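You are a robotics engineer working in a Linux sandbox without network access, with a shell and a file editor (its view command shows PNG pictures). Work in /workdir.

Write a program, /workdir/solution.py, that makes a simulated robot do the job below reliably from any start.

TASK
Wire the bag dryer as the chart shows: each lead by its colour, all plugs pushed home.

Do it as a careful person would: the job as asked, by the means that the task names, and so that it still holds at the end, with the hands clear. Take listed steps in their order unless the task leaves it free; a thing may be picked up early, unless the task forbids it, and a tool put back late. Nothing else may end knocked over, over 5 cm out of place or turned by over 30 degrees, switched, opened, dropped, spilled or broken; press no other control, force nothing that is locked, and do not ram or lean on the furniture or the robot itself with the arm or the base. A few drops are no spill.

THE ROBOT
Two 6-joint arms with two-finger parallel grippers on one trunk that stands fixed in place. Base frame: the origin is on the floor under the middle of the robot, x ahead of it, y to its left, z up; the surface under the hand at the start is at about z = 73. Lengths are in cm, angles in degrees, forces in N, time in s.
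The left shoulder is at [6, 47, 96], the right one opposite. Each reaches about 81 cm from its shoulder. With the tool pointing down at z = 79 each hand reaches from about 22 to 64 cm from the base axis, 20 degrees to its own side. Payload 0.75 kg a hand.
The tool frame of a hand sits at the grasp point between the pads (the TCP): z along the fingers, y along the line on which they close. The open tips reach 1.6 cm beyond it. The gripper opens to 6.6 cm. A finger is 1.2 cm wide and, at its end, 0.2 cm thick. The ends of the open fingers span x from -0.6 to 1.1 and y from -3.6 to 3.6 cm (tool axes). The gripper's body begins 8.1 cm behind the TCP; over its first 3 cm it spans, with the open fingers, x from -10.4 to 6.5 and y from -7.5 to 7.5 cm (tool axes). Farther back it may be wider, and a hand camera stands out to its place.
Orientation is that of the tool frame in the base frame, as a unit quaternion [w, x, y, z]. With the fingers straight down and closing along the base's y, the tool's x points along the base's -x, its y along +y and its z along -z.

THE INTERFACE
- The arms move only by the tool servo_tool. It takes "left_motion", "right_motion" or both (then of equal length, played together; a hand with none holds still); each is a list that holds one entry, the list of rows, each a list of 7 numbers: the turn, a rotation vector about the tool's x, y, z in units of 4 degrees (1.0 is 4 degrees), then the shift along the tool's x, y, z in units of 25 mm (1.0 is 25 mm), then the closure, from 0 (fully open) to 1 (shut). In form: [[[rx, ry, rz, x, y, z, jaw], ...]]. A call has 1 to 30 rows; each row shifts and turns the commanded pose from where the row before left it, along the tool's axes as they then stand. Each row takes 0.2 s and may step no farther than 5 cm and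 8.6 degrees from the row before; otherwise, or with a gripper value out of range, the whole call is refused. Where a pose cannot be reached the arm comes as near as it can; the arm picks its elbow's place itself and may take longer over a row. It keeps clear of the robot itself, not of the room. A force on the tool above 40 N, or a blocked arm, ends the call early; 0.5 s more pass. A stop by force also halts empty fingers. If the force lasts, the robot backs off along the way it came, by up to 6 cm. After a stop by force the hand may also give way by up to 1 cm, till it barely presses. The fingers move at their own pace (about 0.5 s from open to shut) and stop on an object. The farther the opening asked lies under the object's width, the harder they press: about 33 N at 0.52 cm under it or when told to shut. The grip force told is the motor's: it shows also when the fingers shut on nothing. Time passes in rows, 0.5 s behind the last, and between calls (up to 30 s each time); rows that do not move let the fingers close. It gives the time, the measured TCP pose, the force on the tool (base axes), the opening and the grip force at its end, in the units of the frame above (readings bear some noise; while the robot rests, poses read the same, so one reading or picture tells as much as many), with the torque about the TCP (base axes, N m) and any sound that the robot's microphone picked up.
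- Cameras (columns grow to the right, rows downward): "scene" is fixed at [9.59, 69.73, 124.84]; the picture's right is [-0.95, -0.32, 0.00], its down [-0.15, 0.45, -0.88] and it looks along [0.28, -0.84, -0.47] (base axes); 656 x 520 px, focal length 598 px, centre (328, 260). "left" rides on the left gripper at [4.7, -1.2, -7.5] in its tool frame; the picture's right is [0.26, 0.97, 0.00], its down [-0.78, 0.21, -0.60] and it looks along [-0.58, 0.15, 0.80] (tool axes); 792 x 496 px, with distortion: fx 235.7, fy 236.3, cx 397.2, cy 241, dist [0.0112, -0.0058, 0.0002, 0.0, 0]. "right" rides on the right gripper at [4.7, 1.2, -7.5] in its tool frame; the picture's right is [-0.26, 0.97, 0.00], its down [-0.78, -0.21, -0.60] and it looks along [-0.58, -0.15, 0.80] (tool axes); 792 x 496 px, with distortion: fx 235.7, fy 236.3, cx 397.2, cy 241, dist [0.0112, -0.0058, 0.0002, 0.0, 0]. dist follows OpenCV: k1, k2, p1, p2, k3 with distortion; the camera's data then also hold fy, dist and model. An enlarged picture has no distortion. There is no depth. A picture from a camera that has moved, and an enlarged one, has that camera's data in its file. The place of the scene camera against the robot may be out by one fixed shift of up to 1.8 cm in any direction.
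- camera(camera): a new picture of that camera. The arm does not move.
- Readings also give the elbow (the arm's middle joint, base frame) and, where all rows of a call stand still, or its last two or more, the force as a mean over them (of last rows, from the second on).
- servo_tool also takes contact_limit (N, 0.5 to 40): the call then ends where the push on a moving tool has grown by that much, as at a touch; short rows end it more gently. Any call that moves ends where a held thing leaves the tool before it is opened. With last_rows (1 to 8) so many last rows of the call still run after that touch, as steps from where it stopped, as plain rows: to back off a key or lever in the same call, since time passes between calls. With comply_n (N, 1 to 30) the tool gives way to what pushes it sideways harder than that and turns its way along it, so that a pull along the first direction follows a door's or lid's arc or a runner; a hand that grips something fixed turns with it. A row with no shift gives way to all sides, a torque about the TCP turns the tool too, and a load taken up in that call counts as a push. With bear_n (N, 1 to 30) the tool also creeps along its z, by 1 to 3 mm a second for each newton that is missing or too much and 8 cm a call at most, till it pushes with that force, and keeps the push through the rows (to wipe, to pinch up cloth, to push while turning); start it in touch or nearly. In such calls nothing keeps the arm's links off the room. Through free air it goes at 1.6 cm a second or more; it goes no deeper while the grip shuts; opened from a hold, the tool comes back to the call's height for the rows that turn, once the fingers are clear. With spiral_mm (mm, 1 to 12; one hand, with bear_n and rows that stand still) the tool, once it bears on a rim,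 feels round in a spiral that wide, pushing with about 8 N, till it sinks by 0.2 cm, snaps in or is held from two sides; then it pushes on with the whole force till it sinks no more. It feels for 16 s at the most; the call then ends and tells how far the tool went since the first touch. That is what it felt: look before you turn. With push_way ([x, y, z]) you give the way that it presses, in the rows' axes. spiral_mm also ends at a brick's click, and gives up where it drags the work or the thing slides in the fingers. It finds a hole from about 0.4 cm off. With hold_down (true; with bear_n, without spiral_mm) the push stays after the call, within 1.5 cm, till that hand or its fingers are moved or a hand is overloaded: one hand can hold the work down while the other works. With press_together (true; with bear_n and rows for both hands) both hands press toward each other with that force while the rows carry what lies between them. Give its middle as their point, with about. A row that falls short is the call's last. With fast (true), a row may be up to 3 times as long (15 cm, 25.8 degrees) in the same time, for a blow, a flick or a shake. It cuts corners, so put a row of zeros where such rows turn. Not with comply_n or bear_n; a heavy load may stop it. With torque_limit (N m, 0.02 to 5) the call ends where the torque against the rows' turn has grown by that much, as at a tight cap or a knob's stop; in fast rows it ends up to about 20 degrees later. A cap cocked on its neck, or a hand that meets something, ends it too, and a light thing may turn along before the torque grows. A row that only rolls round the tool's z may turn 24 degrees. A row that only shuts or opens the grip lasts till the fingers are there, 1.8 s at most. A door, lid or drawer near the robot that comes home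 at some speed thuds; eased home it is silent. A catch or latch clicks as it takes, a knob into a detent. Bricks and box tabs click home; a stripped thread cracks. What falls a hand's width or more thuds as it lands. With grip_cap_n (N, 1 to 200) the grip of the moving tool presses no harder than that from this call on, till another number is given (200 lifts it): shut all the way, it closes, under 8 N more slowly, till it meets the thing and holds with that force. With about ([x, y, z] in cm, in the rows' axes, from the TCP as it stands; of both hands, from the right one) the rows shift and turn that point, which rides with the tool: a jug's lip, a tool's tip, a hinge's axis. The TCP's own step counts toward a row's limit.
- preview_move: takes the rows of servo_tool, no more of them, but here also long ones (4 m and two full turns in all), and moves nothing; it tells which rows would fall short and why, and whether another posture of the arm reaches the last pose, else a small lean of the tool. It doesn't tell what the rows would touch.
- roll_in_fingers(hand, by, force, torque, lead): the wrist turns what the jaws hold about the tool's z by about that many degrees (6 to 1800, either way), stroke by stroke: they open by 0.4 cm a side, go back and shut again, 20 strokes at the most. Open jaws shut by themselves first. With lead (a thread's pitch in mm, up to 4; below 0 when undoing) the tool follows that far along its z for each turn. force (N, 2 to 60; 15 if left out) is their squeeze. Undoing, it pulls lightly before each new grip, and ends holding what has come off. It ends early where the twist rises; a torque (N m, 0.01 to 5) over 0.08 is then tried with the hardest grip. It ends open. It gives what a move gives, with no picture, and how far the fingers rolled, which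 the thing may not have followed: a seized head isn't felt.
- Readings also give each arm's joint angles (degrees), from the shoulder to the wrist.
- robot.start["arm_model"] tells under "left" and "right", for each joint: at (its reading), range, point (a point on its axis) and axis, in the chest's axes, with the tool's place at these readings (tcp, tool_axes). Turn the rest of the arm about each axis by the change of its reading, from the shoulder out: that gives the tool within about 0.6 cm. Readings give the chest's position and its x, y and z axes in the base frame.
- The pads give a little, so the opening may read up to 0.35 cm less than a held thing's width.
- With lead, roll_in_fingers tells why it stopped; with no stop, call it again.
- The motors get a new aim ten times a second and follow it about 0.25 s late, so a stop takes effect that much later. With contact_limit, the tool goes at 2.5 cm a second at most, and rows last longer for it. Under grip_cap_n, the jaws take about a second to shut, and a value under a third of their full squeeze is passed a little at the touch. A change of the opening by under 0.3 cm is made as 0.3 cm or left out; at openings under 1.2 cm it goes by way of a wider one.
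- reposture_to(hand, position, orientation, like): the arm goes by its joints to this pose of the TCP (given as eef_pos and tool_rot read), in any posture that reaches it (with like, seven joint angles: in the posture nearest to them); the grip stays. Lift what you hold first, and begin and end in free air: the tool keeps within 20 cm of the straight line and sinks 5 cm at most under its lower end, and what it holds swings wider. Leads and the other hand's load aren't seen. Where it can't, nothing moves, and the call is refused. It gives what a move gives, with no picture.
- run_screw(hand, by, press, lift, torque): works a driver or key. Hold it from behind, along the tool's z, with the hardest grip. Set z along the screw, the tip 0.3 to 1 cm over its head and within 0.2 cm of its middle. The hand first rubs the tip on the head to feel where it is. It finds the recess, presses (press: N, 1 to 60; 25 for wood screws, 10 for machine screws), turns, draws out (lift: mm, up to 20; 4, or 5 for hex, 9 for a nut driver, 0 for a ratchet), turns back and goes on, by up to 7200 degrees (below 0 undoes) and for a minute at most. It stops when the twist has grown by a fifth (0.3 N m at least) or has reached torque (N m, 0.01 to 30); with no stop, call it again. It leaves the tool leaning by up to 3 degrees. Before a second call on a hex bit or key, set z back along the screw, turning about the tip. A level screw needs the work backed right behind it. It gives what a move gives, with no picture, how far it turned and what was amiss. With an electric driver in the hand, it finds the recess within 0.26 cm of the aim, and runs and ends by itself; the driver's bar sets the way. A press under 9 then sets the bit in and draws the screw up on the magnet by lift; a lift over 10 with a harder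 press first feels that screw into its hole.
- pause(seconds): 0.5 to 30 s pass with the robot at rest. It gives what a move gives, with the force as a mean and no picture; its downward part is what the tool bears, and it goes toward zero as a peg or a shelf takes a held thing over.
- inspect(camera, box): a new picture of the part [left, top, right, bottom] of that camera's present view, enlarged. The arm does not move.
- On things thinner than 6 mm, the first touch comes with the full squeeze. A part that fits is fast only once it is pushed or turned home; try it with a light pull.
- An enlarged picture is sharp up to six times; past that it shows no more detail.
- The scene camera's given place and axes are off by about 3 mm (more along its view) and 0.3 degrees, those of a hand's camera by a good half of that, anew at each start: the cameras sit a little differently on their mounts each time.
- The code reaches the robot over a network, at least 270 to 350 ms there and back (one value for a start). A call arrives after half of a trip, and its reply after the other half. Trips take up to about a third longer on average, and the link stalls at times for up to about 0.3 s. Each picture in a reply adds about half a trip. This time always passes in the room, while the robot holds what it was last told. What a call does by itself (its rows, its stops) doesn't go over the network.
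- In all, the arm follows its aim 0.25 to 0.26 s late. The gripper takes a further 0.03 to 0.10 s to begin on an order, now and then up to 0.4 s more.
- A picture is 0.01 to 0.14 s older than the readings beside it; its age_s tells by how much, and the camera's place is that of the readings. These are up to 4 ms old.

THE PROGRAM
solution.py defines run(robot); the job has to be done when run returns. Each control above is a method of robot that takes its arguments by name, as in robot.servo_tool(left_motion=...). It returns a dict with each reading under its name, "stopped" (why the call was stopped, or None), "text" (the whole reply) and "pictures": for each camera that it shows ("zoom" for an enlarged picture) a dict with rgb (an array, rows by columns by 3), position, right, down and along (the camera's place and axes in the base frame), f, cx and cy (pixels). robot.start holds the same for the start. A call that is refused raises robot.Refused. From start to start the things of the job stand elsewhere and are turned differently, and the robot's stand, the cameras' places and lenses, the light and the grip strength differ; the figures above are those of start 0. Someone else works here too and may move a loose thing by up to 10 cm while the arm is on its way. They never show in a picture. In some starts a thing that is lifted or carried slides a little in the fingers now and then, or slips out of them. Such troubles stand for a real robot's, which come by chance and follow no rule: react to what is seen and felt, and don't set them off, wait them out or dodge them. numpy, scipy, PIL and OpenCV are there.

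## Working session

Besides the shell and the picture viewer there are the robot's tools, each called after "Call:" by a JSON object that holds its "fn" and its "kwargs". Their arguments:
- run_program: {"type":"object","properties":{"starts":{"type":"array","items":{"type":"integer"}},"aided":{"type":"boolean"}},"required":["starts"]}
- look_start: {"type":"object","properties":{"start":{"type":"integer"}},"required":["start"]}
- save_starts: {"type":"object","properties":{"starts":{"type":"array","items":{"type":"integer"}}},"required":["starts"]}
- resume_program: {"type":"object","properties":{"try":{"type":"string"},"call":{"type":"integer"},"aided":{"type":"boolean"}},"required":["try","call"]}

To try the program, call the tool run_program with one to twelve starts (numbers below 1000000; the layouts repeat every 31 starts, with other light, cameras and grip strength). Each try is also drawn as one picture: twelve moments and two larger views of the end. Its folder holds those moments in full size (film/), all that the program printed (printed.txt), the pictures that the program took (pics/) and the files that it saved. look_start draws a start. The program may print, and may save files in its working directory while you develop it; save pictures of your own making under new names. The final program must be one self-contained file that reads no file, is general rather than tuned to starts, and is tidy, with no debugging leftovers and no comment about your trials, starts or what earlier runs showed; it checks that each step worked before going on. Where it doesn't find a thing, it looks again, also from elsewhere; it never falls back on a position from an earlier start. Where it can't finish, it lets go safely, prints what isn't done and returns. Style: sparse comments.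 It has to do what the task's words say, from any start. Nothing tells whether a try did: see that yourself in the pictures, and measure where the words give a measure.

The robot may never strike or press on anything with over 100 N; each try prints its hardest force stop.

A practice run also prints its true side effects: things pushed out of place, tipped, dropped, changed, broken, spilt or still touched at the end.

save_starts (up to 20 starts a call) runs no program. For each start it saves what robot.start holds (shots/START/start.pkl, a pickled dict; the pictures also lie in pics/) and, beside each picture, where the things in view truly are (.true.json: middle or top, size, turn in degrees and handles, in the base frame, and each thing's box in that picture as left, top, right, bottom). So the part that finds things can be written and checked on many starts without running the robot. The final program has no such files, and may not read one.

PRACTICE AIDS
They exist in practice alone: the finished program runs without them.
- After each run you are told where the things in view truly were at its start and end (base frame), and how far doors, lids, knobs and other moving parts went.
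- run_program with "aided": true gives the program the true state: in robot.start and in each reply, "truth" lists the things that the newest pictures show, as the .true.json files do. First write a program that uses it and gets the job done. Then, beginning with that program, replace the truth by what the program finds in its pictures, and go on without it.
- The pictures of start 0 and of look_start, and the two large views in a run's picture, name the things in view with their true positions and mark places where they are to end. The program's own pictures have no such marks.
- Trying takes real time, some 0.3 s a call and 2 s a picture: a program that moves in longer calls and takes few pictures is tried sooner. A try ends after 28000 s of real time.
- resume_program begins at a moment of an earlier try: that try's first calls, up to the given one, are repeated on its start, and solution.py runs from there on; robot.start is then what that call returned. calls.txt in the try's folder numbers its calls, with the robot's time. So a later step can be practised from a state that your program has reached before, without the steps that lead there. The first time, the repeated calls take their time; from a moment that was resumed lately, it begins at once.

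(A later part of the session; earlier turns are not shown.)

Call:
{"fn": "run_program", "kwargs": {"starts": [6,14,20,5], "aided": true}}

```text
start 6: the program ran to its end; ended at 770 s after 556 calls; force stops 0; side effects: none; picture: runs/017_start6/film.png
truly, at the start (base frame, cm): red lead middle [29.6, 3.6, 73.2]; red plug middle [42.6, -8.3, 73.6], turned -82.0 degrees; red plug middle [39.0, 18.4, 73.6], turned -82.0 degrees; white lead middle [35.4, 5.7, 73.3]; white plug middle [42.8, -3.1, 73.6], turned -97.0 degrees; white plug middle [44.7, 12.3, 73.6], turned -97.0 degrees; yellow lead middle [35.8, -25.4, 73.3]; yellow plug middle [45.6, -19.6, 73.6], turned -103.0 degrees; yellow plug middle [42.2, -34.8, 73.6], turned -103.0 degrees; blue lead middle [33.7, -24.5, 73.2]; blue plug middle [46.2, -12.0, 73.6], turned -95.0 degrees; blue plug middle [43.8, -38.9, 73.6], turned -95.0 degrees; wiring chart middle [76.3, -16.3, 86.3], turned -89.0 degrees
truly, at the end (base frame, cm): red lead middle [40.0, 6.9, 74.6]; red plug middle [51.5, -4.0, 77.2], turned -89.0 degrees; red plug middle [51.6, 18.5, 77.2], turned -90.0 degrees; white lead middle [43.2, -1.0, 76.0]; white plug middle [51.6, -8.0, 77.2], turned -90.0 degrees; white plug middle [51.8, 5.8, 77.2], turned -90.0 degrees; yellow lead middle [43.3, -19.8, 76.2]; yellow plug middle [51.5, -12.0, 77.3], turned -90.0 degrees; blue lead middle [40.3, -28.1, 74.6]; blue plug middle [51.6, -16.0, 77.2], turned -90.0 degrees; blue plug middle [51.5, -41.0, 77.2], turned -91.0 degrees
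ue [-0.23 28.46  4.01] [-0.55  0.29 -0.88] 0.56
[513] RESULT paste warmer False 0.23
[515] down [-0.05  0.12 -0.04] [-2.81  1.29  1.5 ]
[517] push 10 [ 0.78  0.04 -0.01] 0.41 [-14.4    0.74   0.8 ]
[518] push 13 [ 0.79  0.02 -0.02] 0.25 [-15.61   2.43   1.  ]
[519] push 16 [ 0.79  0.03 -0.01] 0.49 [-18.41   1.72   0.6 ]
[520] !! None ['heard: snap']
[520] push 18 [ 0.85  0.03 -0.02] 0.48 [-18.61   1.42  -0.6 ]
[521] push 20 [0.99 0.02 0.  ] 0.39 [-20.4    0.71  -2.6 ]
[526] measure True [ 0.02 28.42  4.  ] [-0.1  -0.26 -0.78] 0.52
[526] RESULT paste warmer True -0.02
[526] plan 0.62 left 1 [ 0. 25.  0.] [ 0. -0.  0.]
[528] travel left False [0.22 0.42] [ 41.  30.  96. -29.  38.  59.]
[530] measure True [ 0.01 28.44  4.01] [ 0.09 -0.09 -0.29] 0.49
[532] measure True [ 0.02 28.44  4.  ] [ 0.02 -0.11 -0.34] 0.5
[532] RESULT paste warmer True -0.02
[532] plan 0.94 left 1 [ 0. 25.  0.] [ 0. -0.  0.]
[533] travel left False [0.21 0.12] [ 51.  46.  65. -26.  55.  62.]
[535] measure True [-0.05 15.77  4.03] [-0.28  0.09 -0.52] 1.0
[535] RESULT bag counter True 0.05
[535] plan 0.99 right 1 [ 0. 25.  0.] [ 0. -0.  0.]
[536] travel left False [0.1  0.71] [ 29. -14. 121.  -2.  74.  28.]
[537] travel right False [0.63 0.74] [ 51.  47.  64. -20.  56.  59.]
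[539] measure True [0.   5.96 3.94] [0.51 0.43 0.6 ] 1.0
[539] RESULT 1 True -0.0
[539] plan 0.87 right 1 [ 0. 25.  0.] [ 0. -0.  0.]
[541] travel right False [0.32 0.42] [ 48.  40.  76. -21.  50.  59.]
[543] measure True [-0.14  2.    4.02] [-0.18 -0.    0.77] 0.96
[543] RESULT 2 True 0.14
[543] plan 0.77 right 1 [ 0. 25.  0.] [ 0. -0.  0.]
[544] travel right False [0.1  0.27] [ 45.  35.  85. -22.  45.  58.]
[546] measure True [ 0.01 -2.01  3.96] [ 0.89 -0.43  2.94] 0.91
[546] RESULT 3 True -0.01
[546] plan 0.67 right 1 [ 0. 25.  0.] [ 0. -0.  0.]
[547] travel right False [0.12 0.14] [ 42.  30.  94. -23.  40.  57.]
[549] measure True [-0.03 -5.99  3.98] [0.   0.25 0.72] 0.92
[549] RESULT 4 True 0.03
[549] plan 0.38 right 1 [ 0. 25.  0.] [ 0. -0.  0.]
[550] travel right False [0.29 0.24] [ 29.  21. 111. -23.  29.  47.]
[552] measure True [ -0.05 -17.48   4.04] [0.07 0.18 0.22] 1.0
[552] RESULT drying plate True 0.05
[552] plan 6.78 right 1 [ 0. 35.  0.] [ 0. -0.  0.]
[553] travel right False [0.19 0.58] [ 10.  13. 130. -67.   6.  75.]
[555] measure True [ -0.07 -30.96   4.02] [-0.29 -0.   -1.1 ] 0.72
[555] RESULT blower True 0.07
[556] travel right False [0.4  1.31] [ 28. -15. 121.   5.  73.  23.]
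All plugs are home.

start 14: the program ran to its end; ended at 1735 s after 1348 calls; force stops 0; side effects: none; picture: runs/017_start14/film.png
truly, at the start (base frame, cm): red lead middle [28.0, 23.9, 73.2]; red plug middle [40.3, 11.2, 73.6], turned -86.0 degrees; red plug middle [38.3, 38.2, 73.6], turned -86.0 degrees; white lead middle [23.6, 23.0, 73.6]; white plug middle [32.0, 15.2, 73.7], turned -91.0 degrees; white plug middle [32.1, 30.7, 73.6], turned -91.0 degrees; yellow lead middle [26.6, -6.3, 73.4]; yellow plug middle [32.0, 3.7, 73.6], turned -71.0 degrees; yellow plug middle [37.0, -11.0, 73.6], turned -71.0 degrees; blue lead middle [30.6, -12.4, 73.2]; blue plug middle [42.6, 0.6, 73.6], turned -93.0 degrees; blue plug middle [41.2, -26.4, 73.6], turned -93.0 degrees; wiring chart middle [70.9, 9.7, 86.3], turned -89.0 degrees
truly, at the end (base frame, cm): red lead middle [35.0, 27.3, 74.7]; red plug middle [46.5, 16.0, 77.3], turned -90.0 degrees; red plug middle [46.6, 38.5, 77.2], turned -91.0 degrees; white lead middle [38.3, 19.0, 75.8]; white plug middle [46.8, 12.0, 77.2], turned -90.0 degrees; white plug middle [46.8, 25.8, 77.2], turned -90.0 degrees; yellow lead middle [38.4, 0.3, 76.0]; yellow plug middle [46.6, 8.0, 77.2], turned -90.0 degrees; yellow plug middle [46.6, -7.5, 77.2], turned -90.0 degrees; blue lead middle [35.2, -8.6, 74.7]; blue plug middle [46.6, 4.0, 77.2], turned -90.0 degrees; blue plug middle [46.5, -21.0, 77.3], turned -90.0 degrees
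ste warmer
[1310] plan 1.25 left 1 [ 0. 35.  0.] [ 0. -0.  0.]
[1311] travel right False [0.29 0.38] [ 29. -13. 120.  -2.  74.  30.]
[1312] travel left False [0.19 0.25] [  19.   12.  138. -111.   11.  125.]
[1314] measure True [-0.03 28.43  4.02] [-0.21  0.11 -1.51] 0.39
[1316] measure True [-0.03 28.43  4.01] [-0.27  0.04 -1.5 ] 0.38
[1318] travel left False [0.29 0.89] [ 16.   7. 139. -91.   9. 103.]
[1320] measure True [ 0.   28.46  3.98] [-0.29  0.27 -1.35] 0.52
[1320] RESULT paste warmer True -0.0
[1320] plan 1.26 left 1 [ 0. 35.  0.] [ 0. -0.  0.]
[1321] travel left False [0.24 0.83] [ 20.   8. 139. -88.  11. 102.]
[1323] measure True [-0.05 28.44  4.02] [-0.22 -0.05 -2.61] 0.41
[1325] measure True [-0.05 28.44  4.02] [-0.23 -0.02 -2.17] 0.43
[1325] RESULT paste warmer True None
[1325] plan 0.43 left 1 [ 0. 25.  0.] [ 0. -0.  0.]
[1326] travel left False [0.45 0.19] [ 37.  17. 119. -36.  28.  66.]
[1328] measure True [-0.04 15.77  4.03] [-0.1   0.01  0.42] 0.95
[1328] RESULT bag counter True 0.04
[1328] plan 0.67 left 1 [ 0. 25.  0.] [ 0. -0.  0.]
[1329] travel left False [0.24 0.48] [ 48.  26. 103. -33.  38.  72.]
[1331] measure True [0.05 6.04 3.92] [-0.12 -0.06  2.21] 0.99
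[1331] RESULT 1 True -0.05
[1331] plan 0.77 left 1 [ 0. 25.  0.] [ 0. -0.  0.]
[1332] travel left False [0.29 0.38] [ 51.  31.  94. -31.  43.  72.]
[1334] measure True [-0.02  2.01  4.03] [ 0.31  0.09 -0.46] 0.93
[1334] RESULT 2 True 0.02
[1334] plan 0.87 left 1 [ 0. 25.  0.] [ 0. -0.  0.]
[1335] travel left False [0.3  0.27] [ 55.  36.  85. -30.  48.  72.]
[1337] measure True [-0.05 -1.98  4.04] [-0.11  0.18  0.09] 0.95
[1337] RESULT 3 True 0.05
[1337] plan 0.97 left 1 [ 0. 25.  0.] [ 0. -0.  0.]
[1338] travel left False [0.21 0.27] [ 57.  42.  73. -28.  54.  71.]
[1340] measure True [ 0.08 -5.95  3.95] [0.67 0.2  3.12] 0.97
[1340] RESULT 4 True -0.08
[1340] plan 0.89 right 1 [ 0. 25.  0.] [ 0. -0.  0.]
[1341] travel left False [0.98 0.98] [ 29. -14. 119.  -2.  74.  29.]
[1342] travel right False [0.28 0.69] [ 55.  37.  82. -29.  50.  73.]
[1344] measure True [ -0.06 -17.48   4.04] [0.02 0.24 0.06] 0.98
[1344] RESULT drying plate True 0.06
[1344] plan 0.6 right 1 [ 0. 30.  0.] [ 0. -0.  0.]
[1345] travel right False [0.24 0.22] [ 45.  21. 114. -46.  32.  82.]
[1347] measure True [  0.11 -30.99   3.95] [ 0.69 -0.33  0.75] 0.71
[1347] RESULT blower True -0.11
[1348] travel right False [0.1  0.71] [ 29. -14. 120.  -2.  74.  31.]
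Not done: the red plug is not home in paste warmer

start 20: the program ran to its end; ended at 1724 s after 1394 calls; force stops 0; side effects: none; picture: runs/017_start20/film.png
truly, at the start (base frame, cm): red lead middle [27.7, 15.8, 73.2]; red plug middle [37.1, 0.8, 73.6], turned -99.0 degrees; red plug middle [40.6, 27.6, 73.6], turned -97.0 degrees; white lead middle [25.7, 11.6, 73.5]; white plug middle [36.1, 6.8, 73.6], turned -74.0 degrees; white plug middle [31.5, 21.3, 73.6], turned -73.0 degrees; yellow lead middle [27.2, -19.6, 73.3]; yellow plug middle [31.3, -9.0, 73.6], turned -63.0 degrees; yellow plug middle [38.1, -22.8, 73.6], turned -64.0 degrees; blue lead middle [29.5, -20.6, 73.3]; blue plug middle [43.2, -8.3, 73.6], turned -101.0 degrees; blue plug middle [37.2, -34.7, 73.6], turned -90.0 degrees; wiring chart middle [71.5, 0.4, 86.3], turned -90.0 degrees
truly, at the end (base frame, cm): red lead middle [35.0, 17.0, 74.7]; red plug middle [46.5, 6.0, 77.2], turned -90.0 degrees; red plug middle [46.5, 28.5, 77.2], turned -91.0 degrees; white lead middle [38.3, 8.9, 76.0]; white plug middle [46.8, 2.0, 77.2], turned -90.0 degrees; white plug middle [46.7, 15.8, 77.2], turned -90.0 degrees; yellow lead middle [38.5, -10.5, 75.5]; yellow plug middle [46.5, -2.0, 77.1], turned -90.0 degrees; yellow plug middle [46.6, -17.5, 77.2], turned -90.0 degrees; blue lead middle [36.8, -15.6, 75.1]; blue plug middle [46.6, -6.0, 77.2], turned -90.0 degrees; blue plug middle [46.6, -31.0, 77.2], turned -90.0 degrees
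] measure True [ 0.01 28.44  4.  ] [-0.67 -0.19 -2.01] 0.46
[1354] RESULT paste warmer True None
[1354] plan 0.68 left 1 [ 0. 25.  0.] [ 0. -0.  0.]
[1355] travel left False [0.29 0.5 ] [ 47.  27. 101. -30.  40.  70.]
[1357] measure True [-0.1  15.78  4.04] [-0.29  0.05  0.41] 0.97
[1357] RESULT bag counter True 0.1
[1357] plan 0.92 left 1 [ 0. 25.  0.] [ 0. -0.  0.]
[1358] travel left False [0.28 0.42] [ 54.  39.  78. -26.  52.  70.]
[1360] measure True [0.07 6.04 3.91] [0.36 0.04 2.76] 1.0
[1360] RESULT 1 True -0.07
[1360] plan 1.02 left 1 [ 0. 25.  0.] [ 0. -0.  0.]
[1361] travel left False [0.24 0.47] [ 57.  46.  66. -25.  59.  69.]
[1363] measure True [-0.01  2.01  4.03] [-0.18  0.07 -1.56] 0.99
[1363] RESULT 2 True 0.01
[1363] plan 1.03 right 1 [ 0. 25.  0.] [ 0. -0.  0.]
[1364] travel left False [0.44 0.85] [ 28. -14. 120.   0.  75.  29.]
[1365] travel right False [0.73 0.87] [ 57.  46.  67. -25.  56.  70.]
[1367] measure True [-0.22 -2.    4.06] [-0.2   0.38 -0.37] 0.96
[1367] RESULT 3 True 0.22
[1367] plan 0.93 right 1 [ 0. 25.  0.] [ 0. -0.  0.]
[1369] travel right False [0.2  0.29] [ 55.  39.  79. -26.  51.  71.]
[1371] measure True [ 0.07 -6.02  3.97] [-0.36  0.18 -2.63] 0.99
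[1371] RESULT 4 True -0.07
[1371] plan 0.64 right 1 [ 0. 25.  0.] [ 0. -0.  0.]
[1372] travel right False [0.1  0.27] [ 46.  25. 105. -30.  36.  69.]
[1374] measure True [ -0.11 -17.48   4.05] [ 0.17  0.24 -0.18] 1.0
[1374] RESULT drying plate True 0.11
[1374] plan 0.43 right 1 [ 0. 35.  0.] [ 0. -0.  0.]
[1375] travel right False [0.2  0.39] [ 32.  12. 132. -72.  18.  99.]
[1377] measure True [ -0.02 -30.97   3.99] [-0.09  0.03  0.  ] 0.74
[1377] RESULT blower True 0.02
[1377] === next reseat paste warmer
[1377] plan 0.36 left 1 [ 0. 25.  0.] [ 0. -0.  0.]
[1378] travel right False [0.18 0.71] [ 29. -14. 121.  -0.  73.  30.]
[1379] travel left False [0.47 0.82] [ 32.  19. 120. -33.  25.  61.]
[1381] measure True [-0.03 28.48  3.95] [-0.25 -0.11  2.51] 0.36
[1383] measure True [ 0.   28.45  4.03] [-0.51 -0.07  1.15] 0.37
[1385] travel left False [0.53 0.88] [ 30.  14. 123. -30.  26.  57.]
[1387] measure True [-0.03 28.47  3.98] [-0.3   0.03  3.18] 0.37
[1389] measure True [-0.18 28.46  3.99] [-0.14  0.05  0.43] 0.35
[1390] travel left False [0.24 0.41] [ 32.  22. 117. -33.  26.  62.]
[1392] measure True [ 0.05 28.46  3.97] [-0.67 -0.29 -1.39] 0.52
[1392] RESULT paste warmer True -0.05
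[1394] travel left False [0.45 0.5 ] [ 28. -14. 121.   0.  75.  29.]
All plugs are home.

start 5: the program ran to its end; ended at 787 s after 536 calls; force stops 0; side effects: none; picture: runs/017_start5/film.png
truly, at the start (base frame, cm): red lead middle [27.4, 12.9, 73.2]; red plug middle [42.1, 3.2, 73.6], turned -73.0 degrees; red plug middle [34.4, 29.1, 73.6], turned -73.0 degrees; white lead middle [26.9, 16.2, 73.3]; white plug middle [36.5, 9.9, 73.6], turned -81.0 degrees; white plug middle [34.0, 25.2, 73.6], turned -81.0 degrees; yellow lead middle [31.1, -19.1, 73.4]; yellow plug middle [39.8, -11.5, 73.6], turned -91.0 degrees; yellow plug middle [38.9, -27.0, 73.6], turned -91.0 degrees; blue lead middle [26.2, -10.8, 73.3]; blue plug middle [33.1, 5.5, 73.7], turned -73.0 degrees; blue plug middle [41.0, -20.3, 73.6], turned -74.0 degrees
truly, at the end (base frame, cm): red lead middle [35.0, 16.9, 74.7]; red plug middle [46.6, 6.0, 77.2], turned -90.0 degrees; red plug middle [46.5, 28.5, 77.2], turned -90.0 degrees; white lead middle [38.3, 9.0, 76.0]; white plug middle [46.8, 2.0, 77.2], turned -90.0 degrees; white plug middle [46.8, 15.8, 77.2], turned -90.0 degrees; yellow lead middle [38.5, -9.9, 75.7]; yellow plug middle [46.6, -2.0, 77.2], turned -90.0 degrees; yellow plug middle [46.5, -17.5, 77.3], turned -90.0 degrees; blue lead middle [36.9, -18.5, 75.4]; blue plug middle [46.6, -6.0, 77.2], turned -91.0 degrees; blue plug middle [46.5, -31.0, 77.2], turned -89.0 degrees
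5.  29.]
[494] travel left False [0.31 0.51] [ 33.  19. 122. -36.  20.  66.]
[496] measure True [ 0.04 28.46  3.96] [ 0.1  -0.05  0.8 ] 0.46
[498] measure True [ 0.01 28.44  3.98] [-0.18 -0.2  -2.07] 0.42
[500] travel left False [0.37 0.79] [ 32.  13. 125. -33.  22.  62.]
[502] measure True [-0.02 28.45  3.97] [-0.01  0.14  1.64] 0.45
[504] measure True [-0.45 28.45  4.  ] [-0.97  0.02  3.7 ] 0.24
[505] travel left False [0.18 0.34] [ 33.  21. 119. -36.  21.  66.]
[507] measure True [ 0.01 28.45  3.97] [-0.24 -0.2  -2.2 ] 0.62
[507] RESULT paste warmer True -0.01
[507] plan 0.39 left 1 [ 0. 25.  0.] [ 0. -0.  0.]
[509] travel left False [0.36 0.31] [ 33.  14. 124. -34.  22.  64.]
[511] measure True [ 0.01 28.45  3.96] [-0.04 -0.14 -1.22] 0.49
[513] measure True [-0.01 28.44  3.99] [-0.07 -0.16 -1.24] 0.51
[513] RESULT paste warmer True 0.01
[513] plan 0.68 left 1 [ 0. 25.  0.] [ 0. -0.  0.]
[514] travel left False [0.37 0.29] [ 48.  26. 103. -31.  35.  72.]
[516] measure True [-0.04 15.78  4.03] [-0.2   0.03  0.25] 0.99
[516] RESULT bag counter True 0.04
[516] plan 0.92 left 1 [ 0. 25.  0.] [ 0. -0.  0.]
[517] travel left False [0.3  0.42] [ 56.  38.  81. -27.  47.  73.]
[519] measure True [0.08 6.01 3.93] [ 0.23  0.24 -0.83] 1.0
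[519] RESULT 1 True -0.08
[519] plan 1.02 left 1 [ 0. 25.  0.] [ 0. -0.  0.]
[520] travel left False [0.25 0.23] [ 58.  45.  68. -26.  53.  72.]
[522] measure True [-0.    2.01  4.02] [-0.17  0.07 -0.65] 1.0
[522] RESULT 2 True 0.0
[522] plan 1.03 right 1 [ 0. 25.  0.] [ 0. -0.  0.]
[523] travel left False [0.28 0.6 ] [ 29. -14. 120.   0.  71.  30.]
[524] travel right False [0.26 0.67] [ 58.  46.  65. -26.  60.  69.]
[526] measure True [-0.04 -2.    4.03] [-0.01  0.02  0.49] 0.92
[526] RESULT 3 True 0.04
[526] plan 0.93 right 1 [ 0. 25.  0.] [ 0. -0.  0.]
[527] travel right False [0.06 0.33] [ 56.  39.  78. -28.  53.  70.]
[529] measure True [ 0.05 -6.02  3.95] [-0.69  0.21 -1.42] 0.94
[529] RESULT 4 True -0.05
[529] plan 0.64 right 1 [ 0. 25.  0.] [ 0. -0.  0.]
[530] travel right False [0.19 0.17] [ 46.  25. 104. -32.  38.  69.]
[532] measure True [  0.   -17.49   4.02] [ 0.57 -0.25  2.14] 1.0
[532] RESULT drying plate True -0.0
[532] plan 0.36 right 1 [ 0. 30.  0.] [ 0. -0.  0.]
[533] travel right False [0.19 0.37] [ 31.  13. 127. -50.  22.  74.]
[535] measure True [ -0.   -30.99   3.98] [ 1.69 -0.36  1.92] 0.83
[535] RESULT blower True 0.0
[536] travel right False [0.14 0.87] [ 28. -14. 120.  -2.  75.  29.]
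All plugs are home.
```

```bash
cd /workdir
ls -la --time-style=full-iso runs/017_*/printed.txt runs/017_*/log.pkl; for s in 6 14 20 5; do echo "#### $s"; grep -vE "travel|approach|plan |push |feel|touch|measure|seen|down" runs/017_start$s/printed.txt | grep -v "heard: snap" | awk '/=== next reseat paste/{n++} n<2' | cut -c1-170 | head -70; done
```

```text
-rw-r--r-- 1 agent agent 872485220 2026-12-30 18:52:56.309789667 +0000 runs/017_start14/log.pkl
-rw-r--r-- 1 agent agent     77178 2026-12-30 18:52:55.817789649 +0000 runs/017_start14/printed.txt
-rw-r--r-- 1 agent agent 925733586 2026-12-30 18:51:41.513786933 +0000 runs/017_start20/log.pkl
-rw-r--r-- 1 agent agent     78489 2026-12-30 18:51:40.045786879 +0000 runs/017_start20/printed.txt
-rw-r--r-- 1 agent agent 235610030 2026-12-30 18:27:43.553734377 +0000 runs/017_start5/log.pkl
-rw-r--r-- 1 agent agent     27305 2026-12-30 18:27:43.093734360 +0000 runs/017_start5/printed.txt
-rw-r--r-- 1 agent agent 197954553 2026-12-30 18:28:09.285735317 +0000 runs/017_start6/log.pkl
-rw-r--r-- 1 agent agent     25744 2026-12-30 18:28:09.165735313 +0000 runs/017_start6/printed.txt
#### 6
[4] left fixes 1 {} [ 52.81 -10.85  72.99  -0.7 ]
[7] left fixes 2 {} [ 52.5  -11.02  73.15  -1.25]
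[10] left fixes 3 {} [ 52.78 -10.82  73.09  -0.57]
[13] left fixes 4 {'red': '1', 'white': '2', 'yellow': '3', 'blue': '4'} [ 52.83 -10.93  73.09  -0.63]
[16] right fixes 1 {'red': 'paste warmer', 'white': 'bag counter', 'yellow': 'drying plate', 'blue': 'blower'} [ 53.51 -10.36  73.28   0.04]
[18] right fixes 2 {'red': 'paste warmer', 'white': 'bag counter', 'yellow': 'drying plate', 'blue': 'blower'} [ 52.92 -10.86  73.27  -0.56]
[20] right fixes 3 {'red': 'paste warmer', 'white': 'bag counter', 'yellow': 'drying plate', 'blue': 'blower'} [ 52.91 -10.85  73.27  -0.58]
[27] === next connect drying plate
[30] room 2.9
[100] === next connect blower
[103] room 20.88
[134] RESULT blower False 0.36
[134] === next reseat blower
[138] RESULT blower False 0.4
[151] RESULT blower True 0.02
[151] === next connect bag counter
[156] room 5.83
[181] RESULT bag counter True -0.03
[184] === next connect paste warmer
[187] room 14.71
[221] RESULT paste warmer False 0.08
[224] === next connect drying plate
[228] room 2.5
[256] RESULT drying plate True 0.02
[259] free 2 -3.08 [-7.   10.05  0.47]
[259] free 3 -3.33 [-4.   -9.59  0.47]
[259] free 4 -1.96 [-4.   -4.29  0.47]
[259] free 1 -2.23 [-4.   10.81  0.47]
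[259] === next move_aside 3
[259] free 3 -3.33 [-4.   -9.59  0.47]
[262] room 15.06
[272] === next connect 4
[275] room 3.44
[305] RESULT 4 False 0.48
[305] === next reseat 4
[309] RESULT 4 False 0.47
[323] RESULT 4 True -0.03
[323] === next connect 3
[327] room 2.9
[351] RESULT 3 True 0.04
[354] free 2 -3.08 [-7.   10.04  0.47]
[354] free 1 -2.23 [-4.   10.78  0.47]
[354] === next move_aside 2
[354] free 2 -3.08 [-7.   10.04  0.47]
[357] room 3.92
[368] === next connect 1
[371] room 5.6
[431] RESULT 1 False 0.54
[431] === next reseat 1
[435] RESULT 1 False 0.54
[448] RESULT 1 True 0.04
[448] === next connect 2
[452] room 4.0
[478] RESULT 2 True 0.14
[482] RESULT blower True 0.06
[485] RESULT drying plate True 0.05
[488] RESULT 4 True -0.01
[491] RESULT 3 True -0.01
[494] RESULT 2 True 0.14
[497] RESULT 1 True 0.05
[501] RESULT bag counter True 0.06
[504] RESULT paste warmer False 0.23
[504] === next reseat paste warmer
[513] RESULT paste warmer False 0.23
[526] RESULT paste warmer True -0.02
[532] RESULT paste warmer True -0.02
[535] RESULT bag counter True 0.05
[539] RESULT 1 True -0.0
[543] RESULT 2 True 0.14
[546] RESULT 3 True -0.01
#### 14
[3] left fixes 1 {'red': '1', 'white': '2', 'yellow': '3', 'blue': '4'} [47.72  9.74 72.77 -0.02]
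[5] left fixes 2 {'red': '1', 'white': '2', 'yellow': '3', 'blue': '4'} [47.69  9.73 72.94 -0.16]
[7] left fixes 3 {'red': '1', 'white': '2', 'yellow': '3', 'blue': '4'} [47.72  9.61 72.95 -0.31]
[12] right fixes 1 {} [47.68  9.64 72.96 -0.33]
[15] right fixes 2 {} [47.83 10.   73.08 -0.01]
[18] right fixes 3 {} [47.93 10.05 73.1   0.11]
[21] right fixes 4 {'red': 'paste warmer', 'white': 'bag counter', 'yellow': 'drying plate', 'blue': 'blower'} [47.9  10.11 73.14  0.12]
[27] === next connect drying plate
[30] room 10.35
[68] RESULT drying plate False 0.78
[68] === next reseat drying plate
[71] RESULT drying plate False 0.9
[86] RESULT drying plate True 0.03
[86] === next connect blower
[90] room 3.4028234663852886e+37
blue plug for blower: the plug sits badly in the fingers
[102] === next connect 3
[106] room 2.18
[133] RESULT 3 True 0.05
[136] === next connect bag counter
[139] room 6.4
[165] RESULT bag counter True -0.01
[168] === next connect paste warmer
[173] room 12.7
[206] RESULT paste warmer True -0.08
[211] === next connect 1
[214] room 3.6
[245] RESULT 1 True -0.18
[248] === next connect 2
[251] room 1.36
[251] free 2 -2.56 [-13.     0.86   0.47]
[255] room 1.16
[265] === next connect 2
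[268] room 4.75
[291] RESULT 2 True -0.01
[294] === next connect 4
[297] room 4.72
[323] RESULT 4 True -0.02
[326] === next connect blower
[330] room 3.4028234663852886e+37
[394] RESULT blower True -0.11
[398] RESULT blower True -0.1
[401] RESULT drying plate True 0.06
[405] RESULT 4 True -0.04
[408] RESULT 3 True 0.05
[411] RESULT 2 True 0.01
[414] RESULT 1 True -0.03
[417] RESULT bag counter True 0.03
[422] RESULT paste warmer True None
[422] === next reseat paste warmer
[431] RESULT paste warmer True -0.0
[436] RESULT paste warmer True None
[439] RESULT bag counter True 0.04
[442] RESULT 1 True -0.05
[445] RESULT 2 True 0.02
[448] RESULT 3 True 0.08
[451] RESULT 4 True -0.06
[455] RESULT drying plate True 0.06
[459] RESULT blower True -0.09
#### 20
[3] left fixes 1 {'red': '1', 'white': '2', 'yellow': '3', 'blue': '4'} [49.13  0.75 73.25  1.3 ]
[5] left fixes 2 {'red': '1', 'white': '2', 'yellow': '3', 'blue': '4'} [48.89  0.59 72.95  0.6 ]
[7] left fixes 3 {'red': '1', 'white': '2', 'yellow': '3', 'blue': '4'} [48.87  0.58 72.98  0.52]
[12] right fixes 1 {} [48.22 -0.09 72.96 -0.32]
[15] right fixes 2 {} [48.42  0.04 72.91 -0.07]
[18] right fixes 3 {} [48.39 -0.09 72.95 -0.13]
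[21] right fixes 4 {'red': 'paste warmer', 'white': 'bag counter', 'yellow': 'drying plate', 'blue': 'blower'} [48.42 -0.09 72.97 -0.11]
[27] === next connect drying plate
[32] room 10.2
[55] RESULT drying plate True 0.07
[60] === next connect blower
[65] room 16.6
[89] RESULT blower True -0.02
[94] === next connect 3
[97] room 0.7
[97] free 3 -2.84 [-13.   -12.74   0.47]
[101] room 0.66
[111] === next connect 3
[114] room 2.4
[138] RESULT 3 True 0.05
[141] === next connect 4
[144] room 3.1
[166] RESULT 4 True -0.1
[169] === next connect bag counter
[173] room 4.48
[195] RESULT bag counter True 0.03
[198] === next connect paste warmer
[201] room 13.5
[227] RESULT paste warmer True -0.09
[230] free 2 -3.02 [-9.   10.63  0.47]
[230] free 1 -2.63 [-4.    9.59  0.47]
[230] === next move_aside 2
[230] free 2 -3.02 [-9.   10.63  0.47]
[233] room 4.8
[244] === next connect 1
[247] room 3.92
[270] RESULT 1 True -0.06
[273] === next connect 2
[276] room 4.64
[298] RESULT 2 True 0.01
[304] RESULT paste warmer True None
[307] RESULT bag counter True 0.1
[310] RESULT 1 True -0.05
[313] RESULT 2 True 0.0
[317] RESULT 3 True 0.23
[321] RESULT 4 True -0.05
[324] RESULT drying plate True 0.1
[327] RESULT blower True -0.01
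[327] === next reseat paste warmer
[342] RESULT paste warmer True -0.03
[348] RESULT paste warmer True None
[351] RESULT bag counter True 0.1
[354] RESULT 1 True -0.06
[357] RESULT 2 True 0.01
[361] RESULT 3 True 0.21
[364] RESULT 4 True -0.08
[367] RESULT drying plate True 0.1
[370] RESULT blower True 0.02
#### 5
[4] left fixes 1 {} [47.21 -0.02 72.69 -0.29]
[7] left fixes 2 {} [47.35  0.36 72.83  0.59]
[9] left fixes 3 {'red': '1', 'white': '2', 'yellow': '3', 'blue': '4'} [47.37  0.35 72.86  0.58]
[13] right fixes 1 {'red': 'paste warmer', 'white': 'bag counter', 'yellow': 'drying plate', 'blue': 'blower'} [47.5   0.53 72.89  0.75]
[15] right fixes 2 {'red': 'paste warmer', 'white': 'bag counter', 'yellow': 'drying plate', 'blue': 'blower'} [47.5   0.61 72.98  0.75]
[17] right fixes 3 {'red': 'paste warmer', 'white': 'bag counter', 'yellow': 'drying plate', 'blue': 'blower'} [47.52  0.66 72.98  0.78]
[24] === next connect blower
[27] room 5.4
blue plug for blower: the plug sits badly in the fingers
[39] === next connect 3
[42] room 6.76
[80] RESULT 3 False 0.67
[80] === next reseat 3
[84] RESULT 3 False 0.69
[96] RESULT 3 True -0.01
[96] === next connect 4
[104] room 2.92
[134] RESULT 4 False 0.13
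[137] === next connect bag counter
[141] room 2.8
[162] RESULT bag counter True -0.0
[165] === next connect paste warmer
[168] room 14.15
[193] RESULT paste warmer True -0.03
[196] === next connect blower
[200] room 3.4028234663852886e+37
[238] RESULT blower True -0.02
[241] === next connect drying plate
[244] room 3.14
[273] RESULT drying plate False 0.35
[273] === next reseat drying plate
[277] RESULT drying plate False 0.34
[292] RESULT drying plate True -0.02
[292] free 1 -2.78 [-4.   11.86  0.47]
[292] free 2 -3.17 [-8.   10.12  0.47]
[292] === next move_aside 2
[292] free 2 -3.17 [-8.   10.12  0.47]
[297] room 4.26
[307] === next connect 1
[310] room 3.84
[335] RESULT 1 True -0.05
[338] === next connect 2
[341] room 3.56
[364] RESULT 2 True 0.02
[370] RESULT paste warmer True None
[373] RESULT bag counter True 0.05
[376] RESULT 1 True -0.09
[379] RESULT 2 True 0.02
[383] RESULT 3 True 0.07
[387] RESULT 4 False 0.21
[390] RESULT drying plate True -0.04
[393] RESULT blower True -0.01
[393] === next reseat paste warmer
[408] RESULT paste warmer True -0.04
[408] === next reseat 4
[413] RESULT 4 False 0.22
[426] RESULT 4 True -0.03
[430] RESULT blower True -0.01
[433] RESULT drying plate True -0.0
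[436] RESULT 4 True -0.06
[439] RESULT 3 True 0.04
[443] RESULT 2 True 0.03
[446] RESULT 1 True -0.09
[449] RESULT bag counter True 0.04
[454] RESULT paste warmer True None
```

```bash
cd /workdir; ls; ls dev runs; wc -l dev/p[0-9]_*.py; df -h . | tail -1; free -m
```

```text
dev
pics
runs
shots
solution.py
start0
dev:
D.pkl
ba.pkl
ba.py
ba2.py
ba3.pkl
ba3.py
base0.py
build.sh
core.py
d_log.py
geo.py
k_joint.py
labels.pkl
layouts.py
lg.py
m0.png
m1.png
m2.png
m3.png
mksheet.py
mktpl.py
mktpl2.py
mont.py
old
p0_head.py
p1_geo.py
p2_panels.py
p2_tchart.py
p3_plugs.py
p4_arms.py
p5_job.py
p9_sheet.py
plot.py
ref_blower.png
ref_counter.png
ref_plate.png
ref_timer.png
ref_warmer.png
replay.py
startfix.pkl
t1.py
t10.py
t11.py
t12.py
t13.py
t14.py
t15.py
t16.py
t17.py
t18.py
t19.py
t2.py
t20.py
t21.py
t22.py
t23.py
t24.py
t25.py
t26.py
t3.py
t4.py
t5.py
t6.py
t7.py
t8.py
t9.py
views.pkl
vis.py
x1.py
x2.py
x3.py
x4.py
x5.py
x6.py
x7.py
x8.py

runs:
003_start0
004_start0
005_start0
006_start0
007_start0
008_start10
009_start0
010_start0
011_start0
012_start0
013_start0
014_start0
015_start0
016_start0
017_start14
017_start20
017_start5
017_start6
   17 dev/p0_head.py
   68 dev/p1_geo.py
  185 dev/p2_panels.py
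   50 dev/p2_tchart.py
  173 dev/p3_plugs.py
  297 dev/p4_arms.py
  504 dev/p5_job.py
   54 dev/p9_sheet.py
 1348 total
/dev/vda        252G  5.4G   76G   7% /
               total        used        free      shared  buff/cache   available
Mem:            3984         287        3779          13          82        3696
Swap:              0           0           0
```

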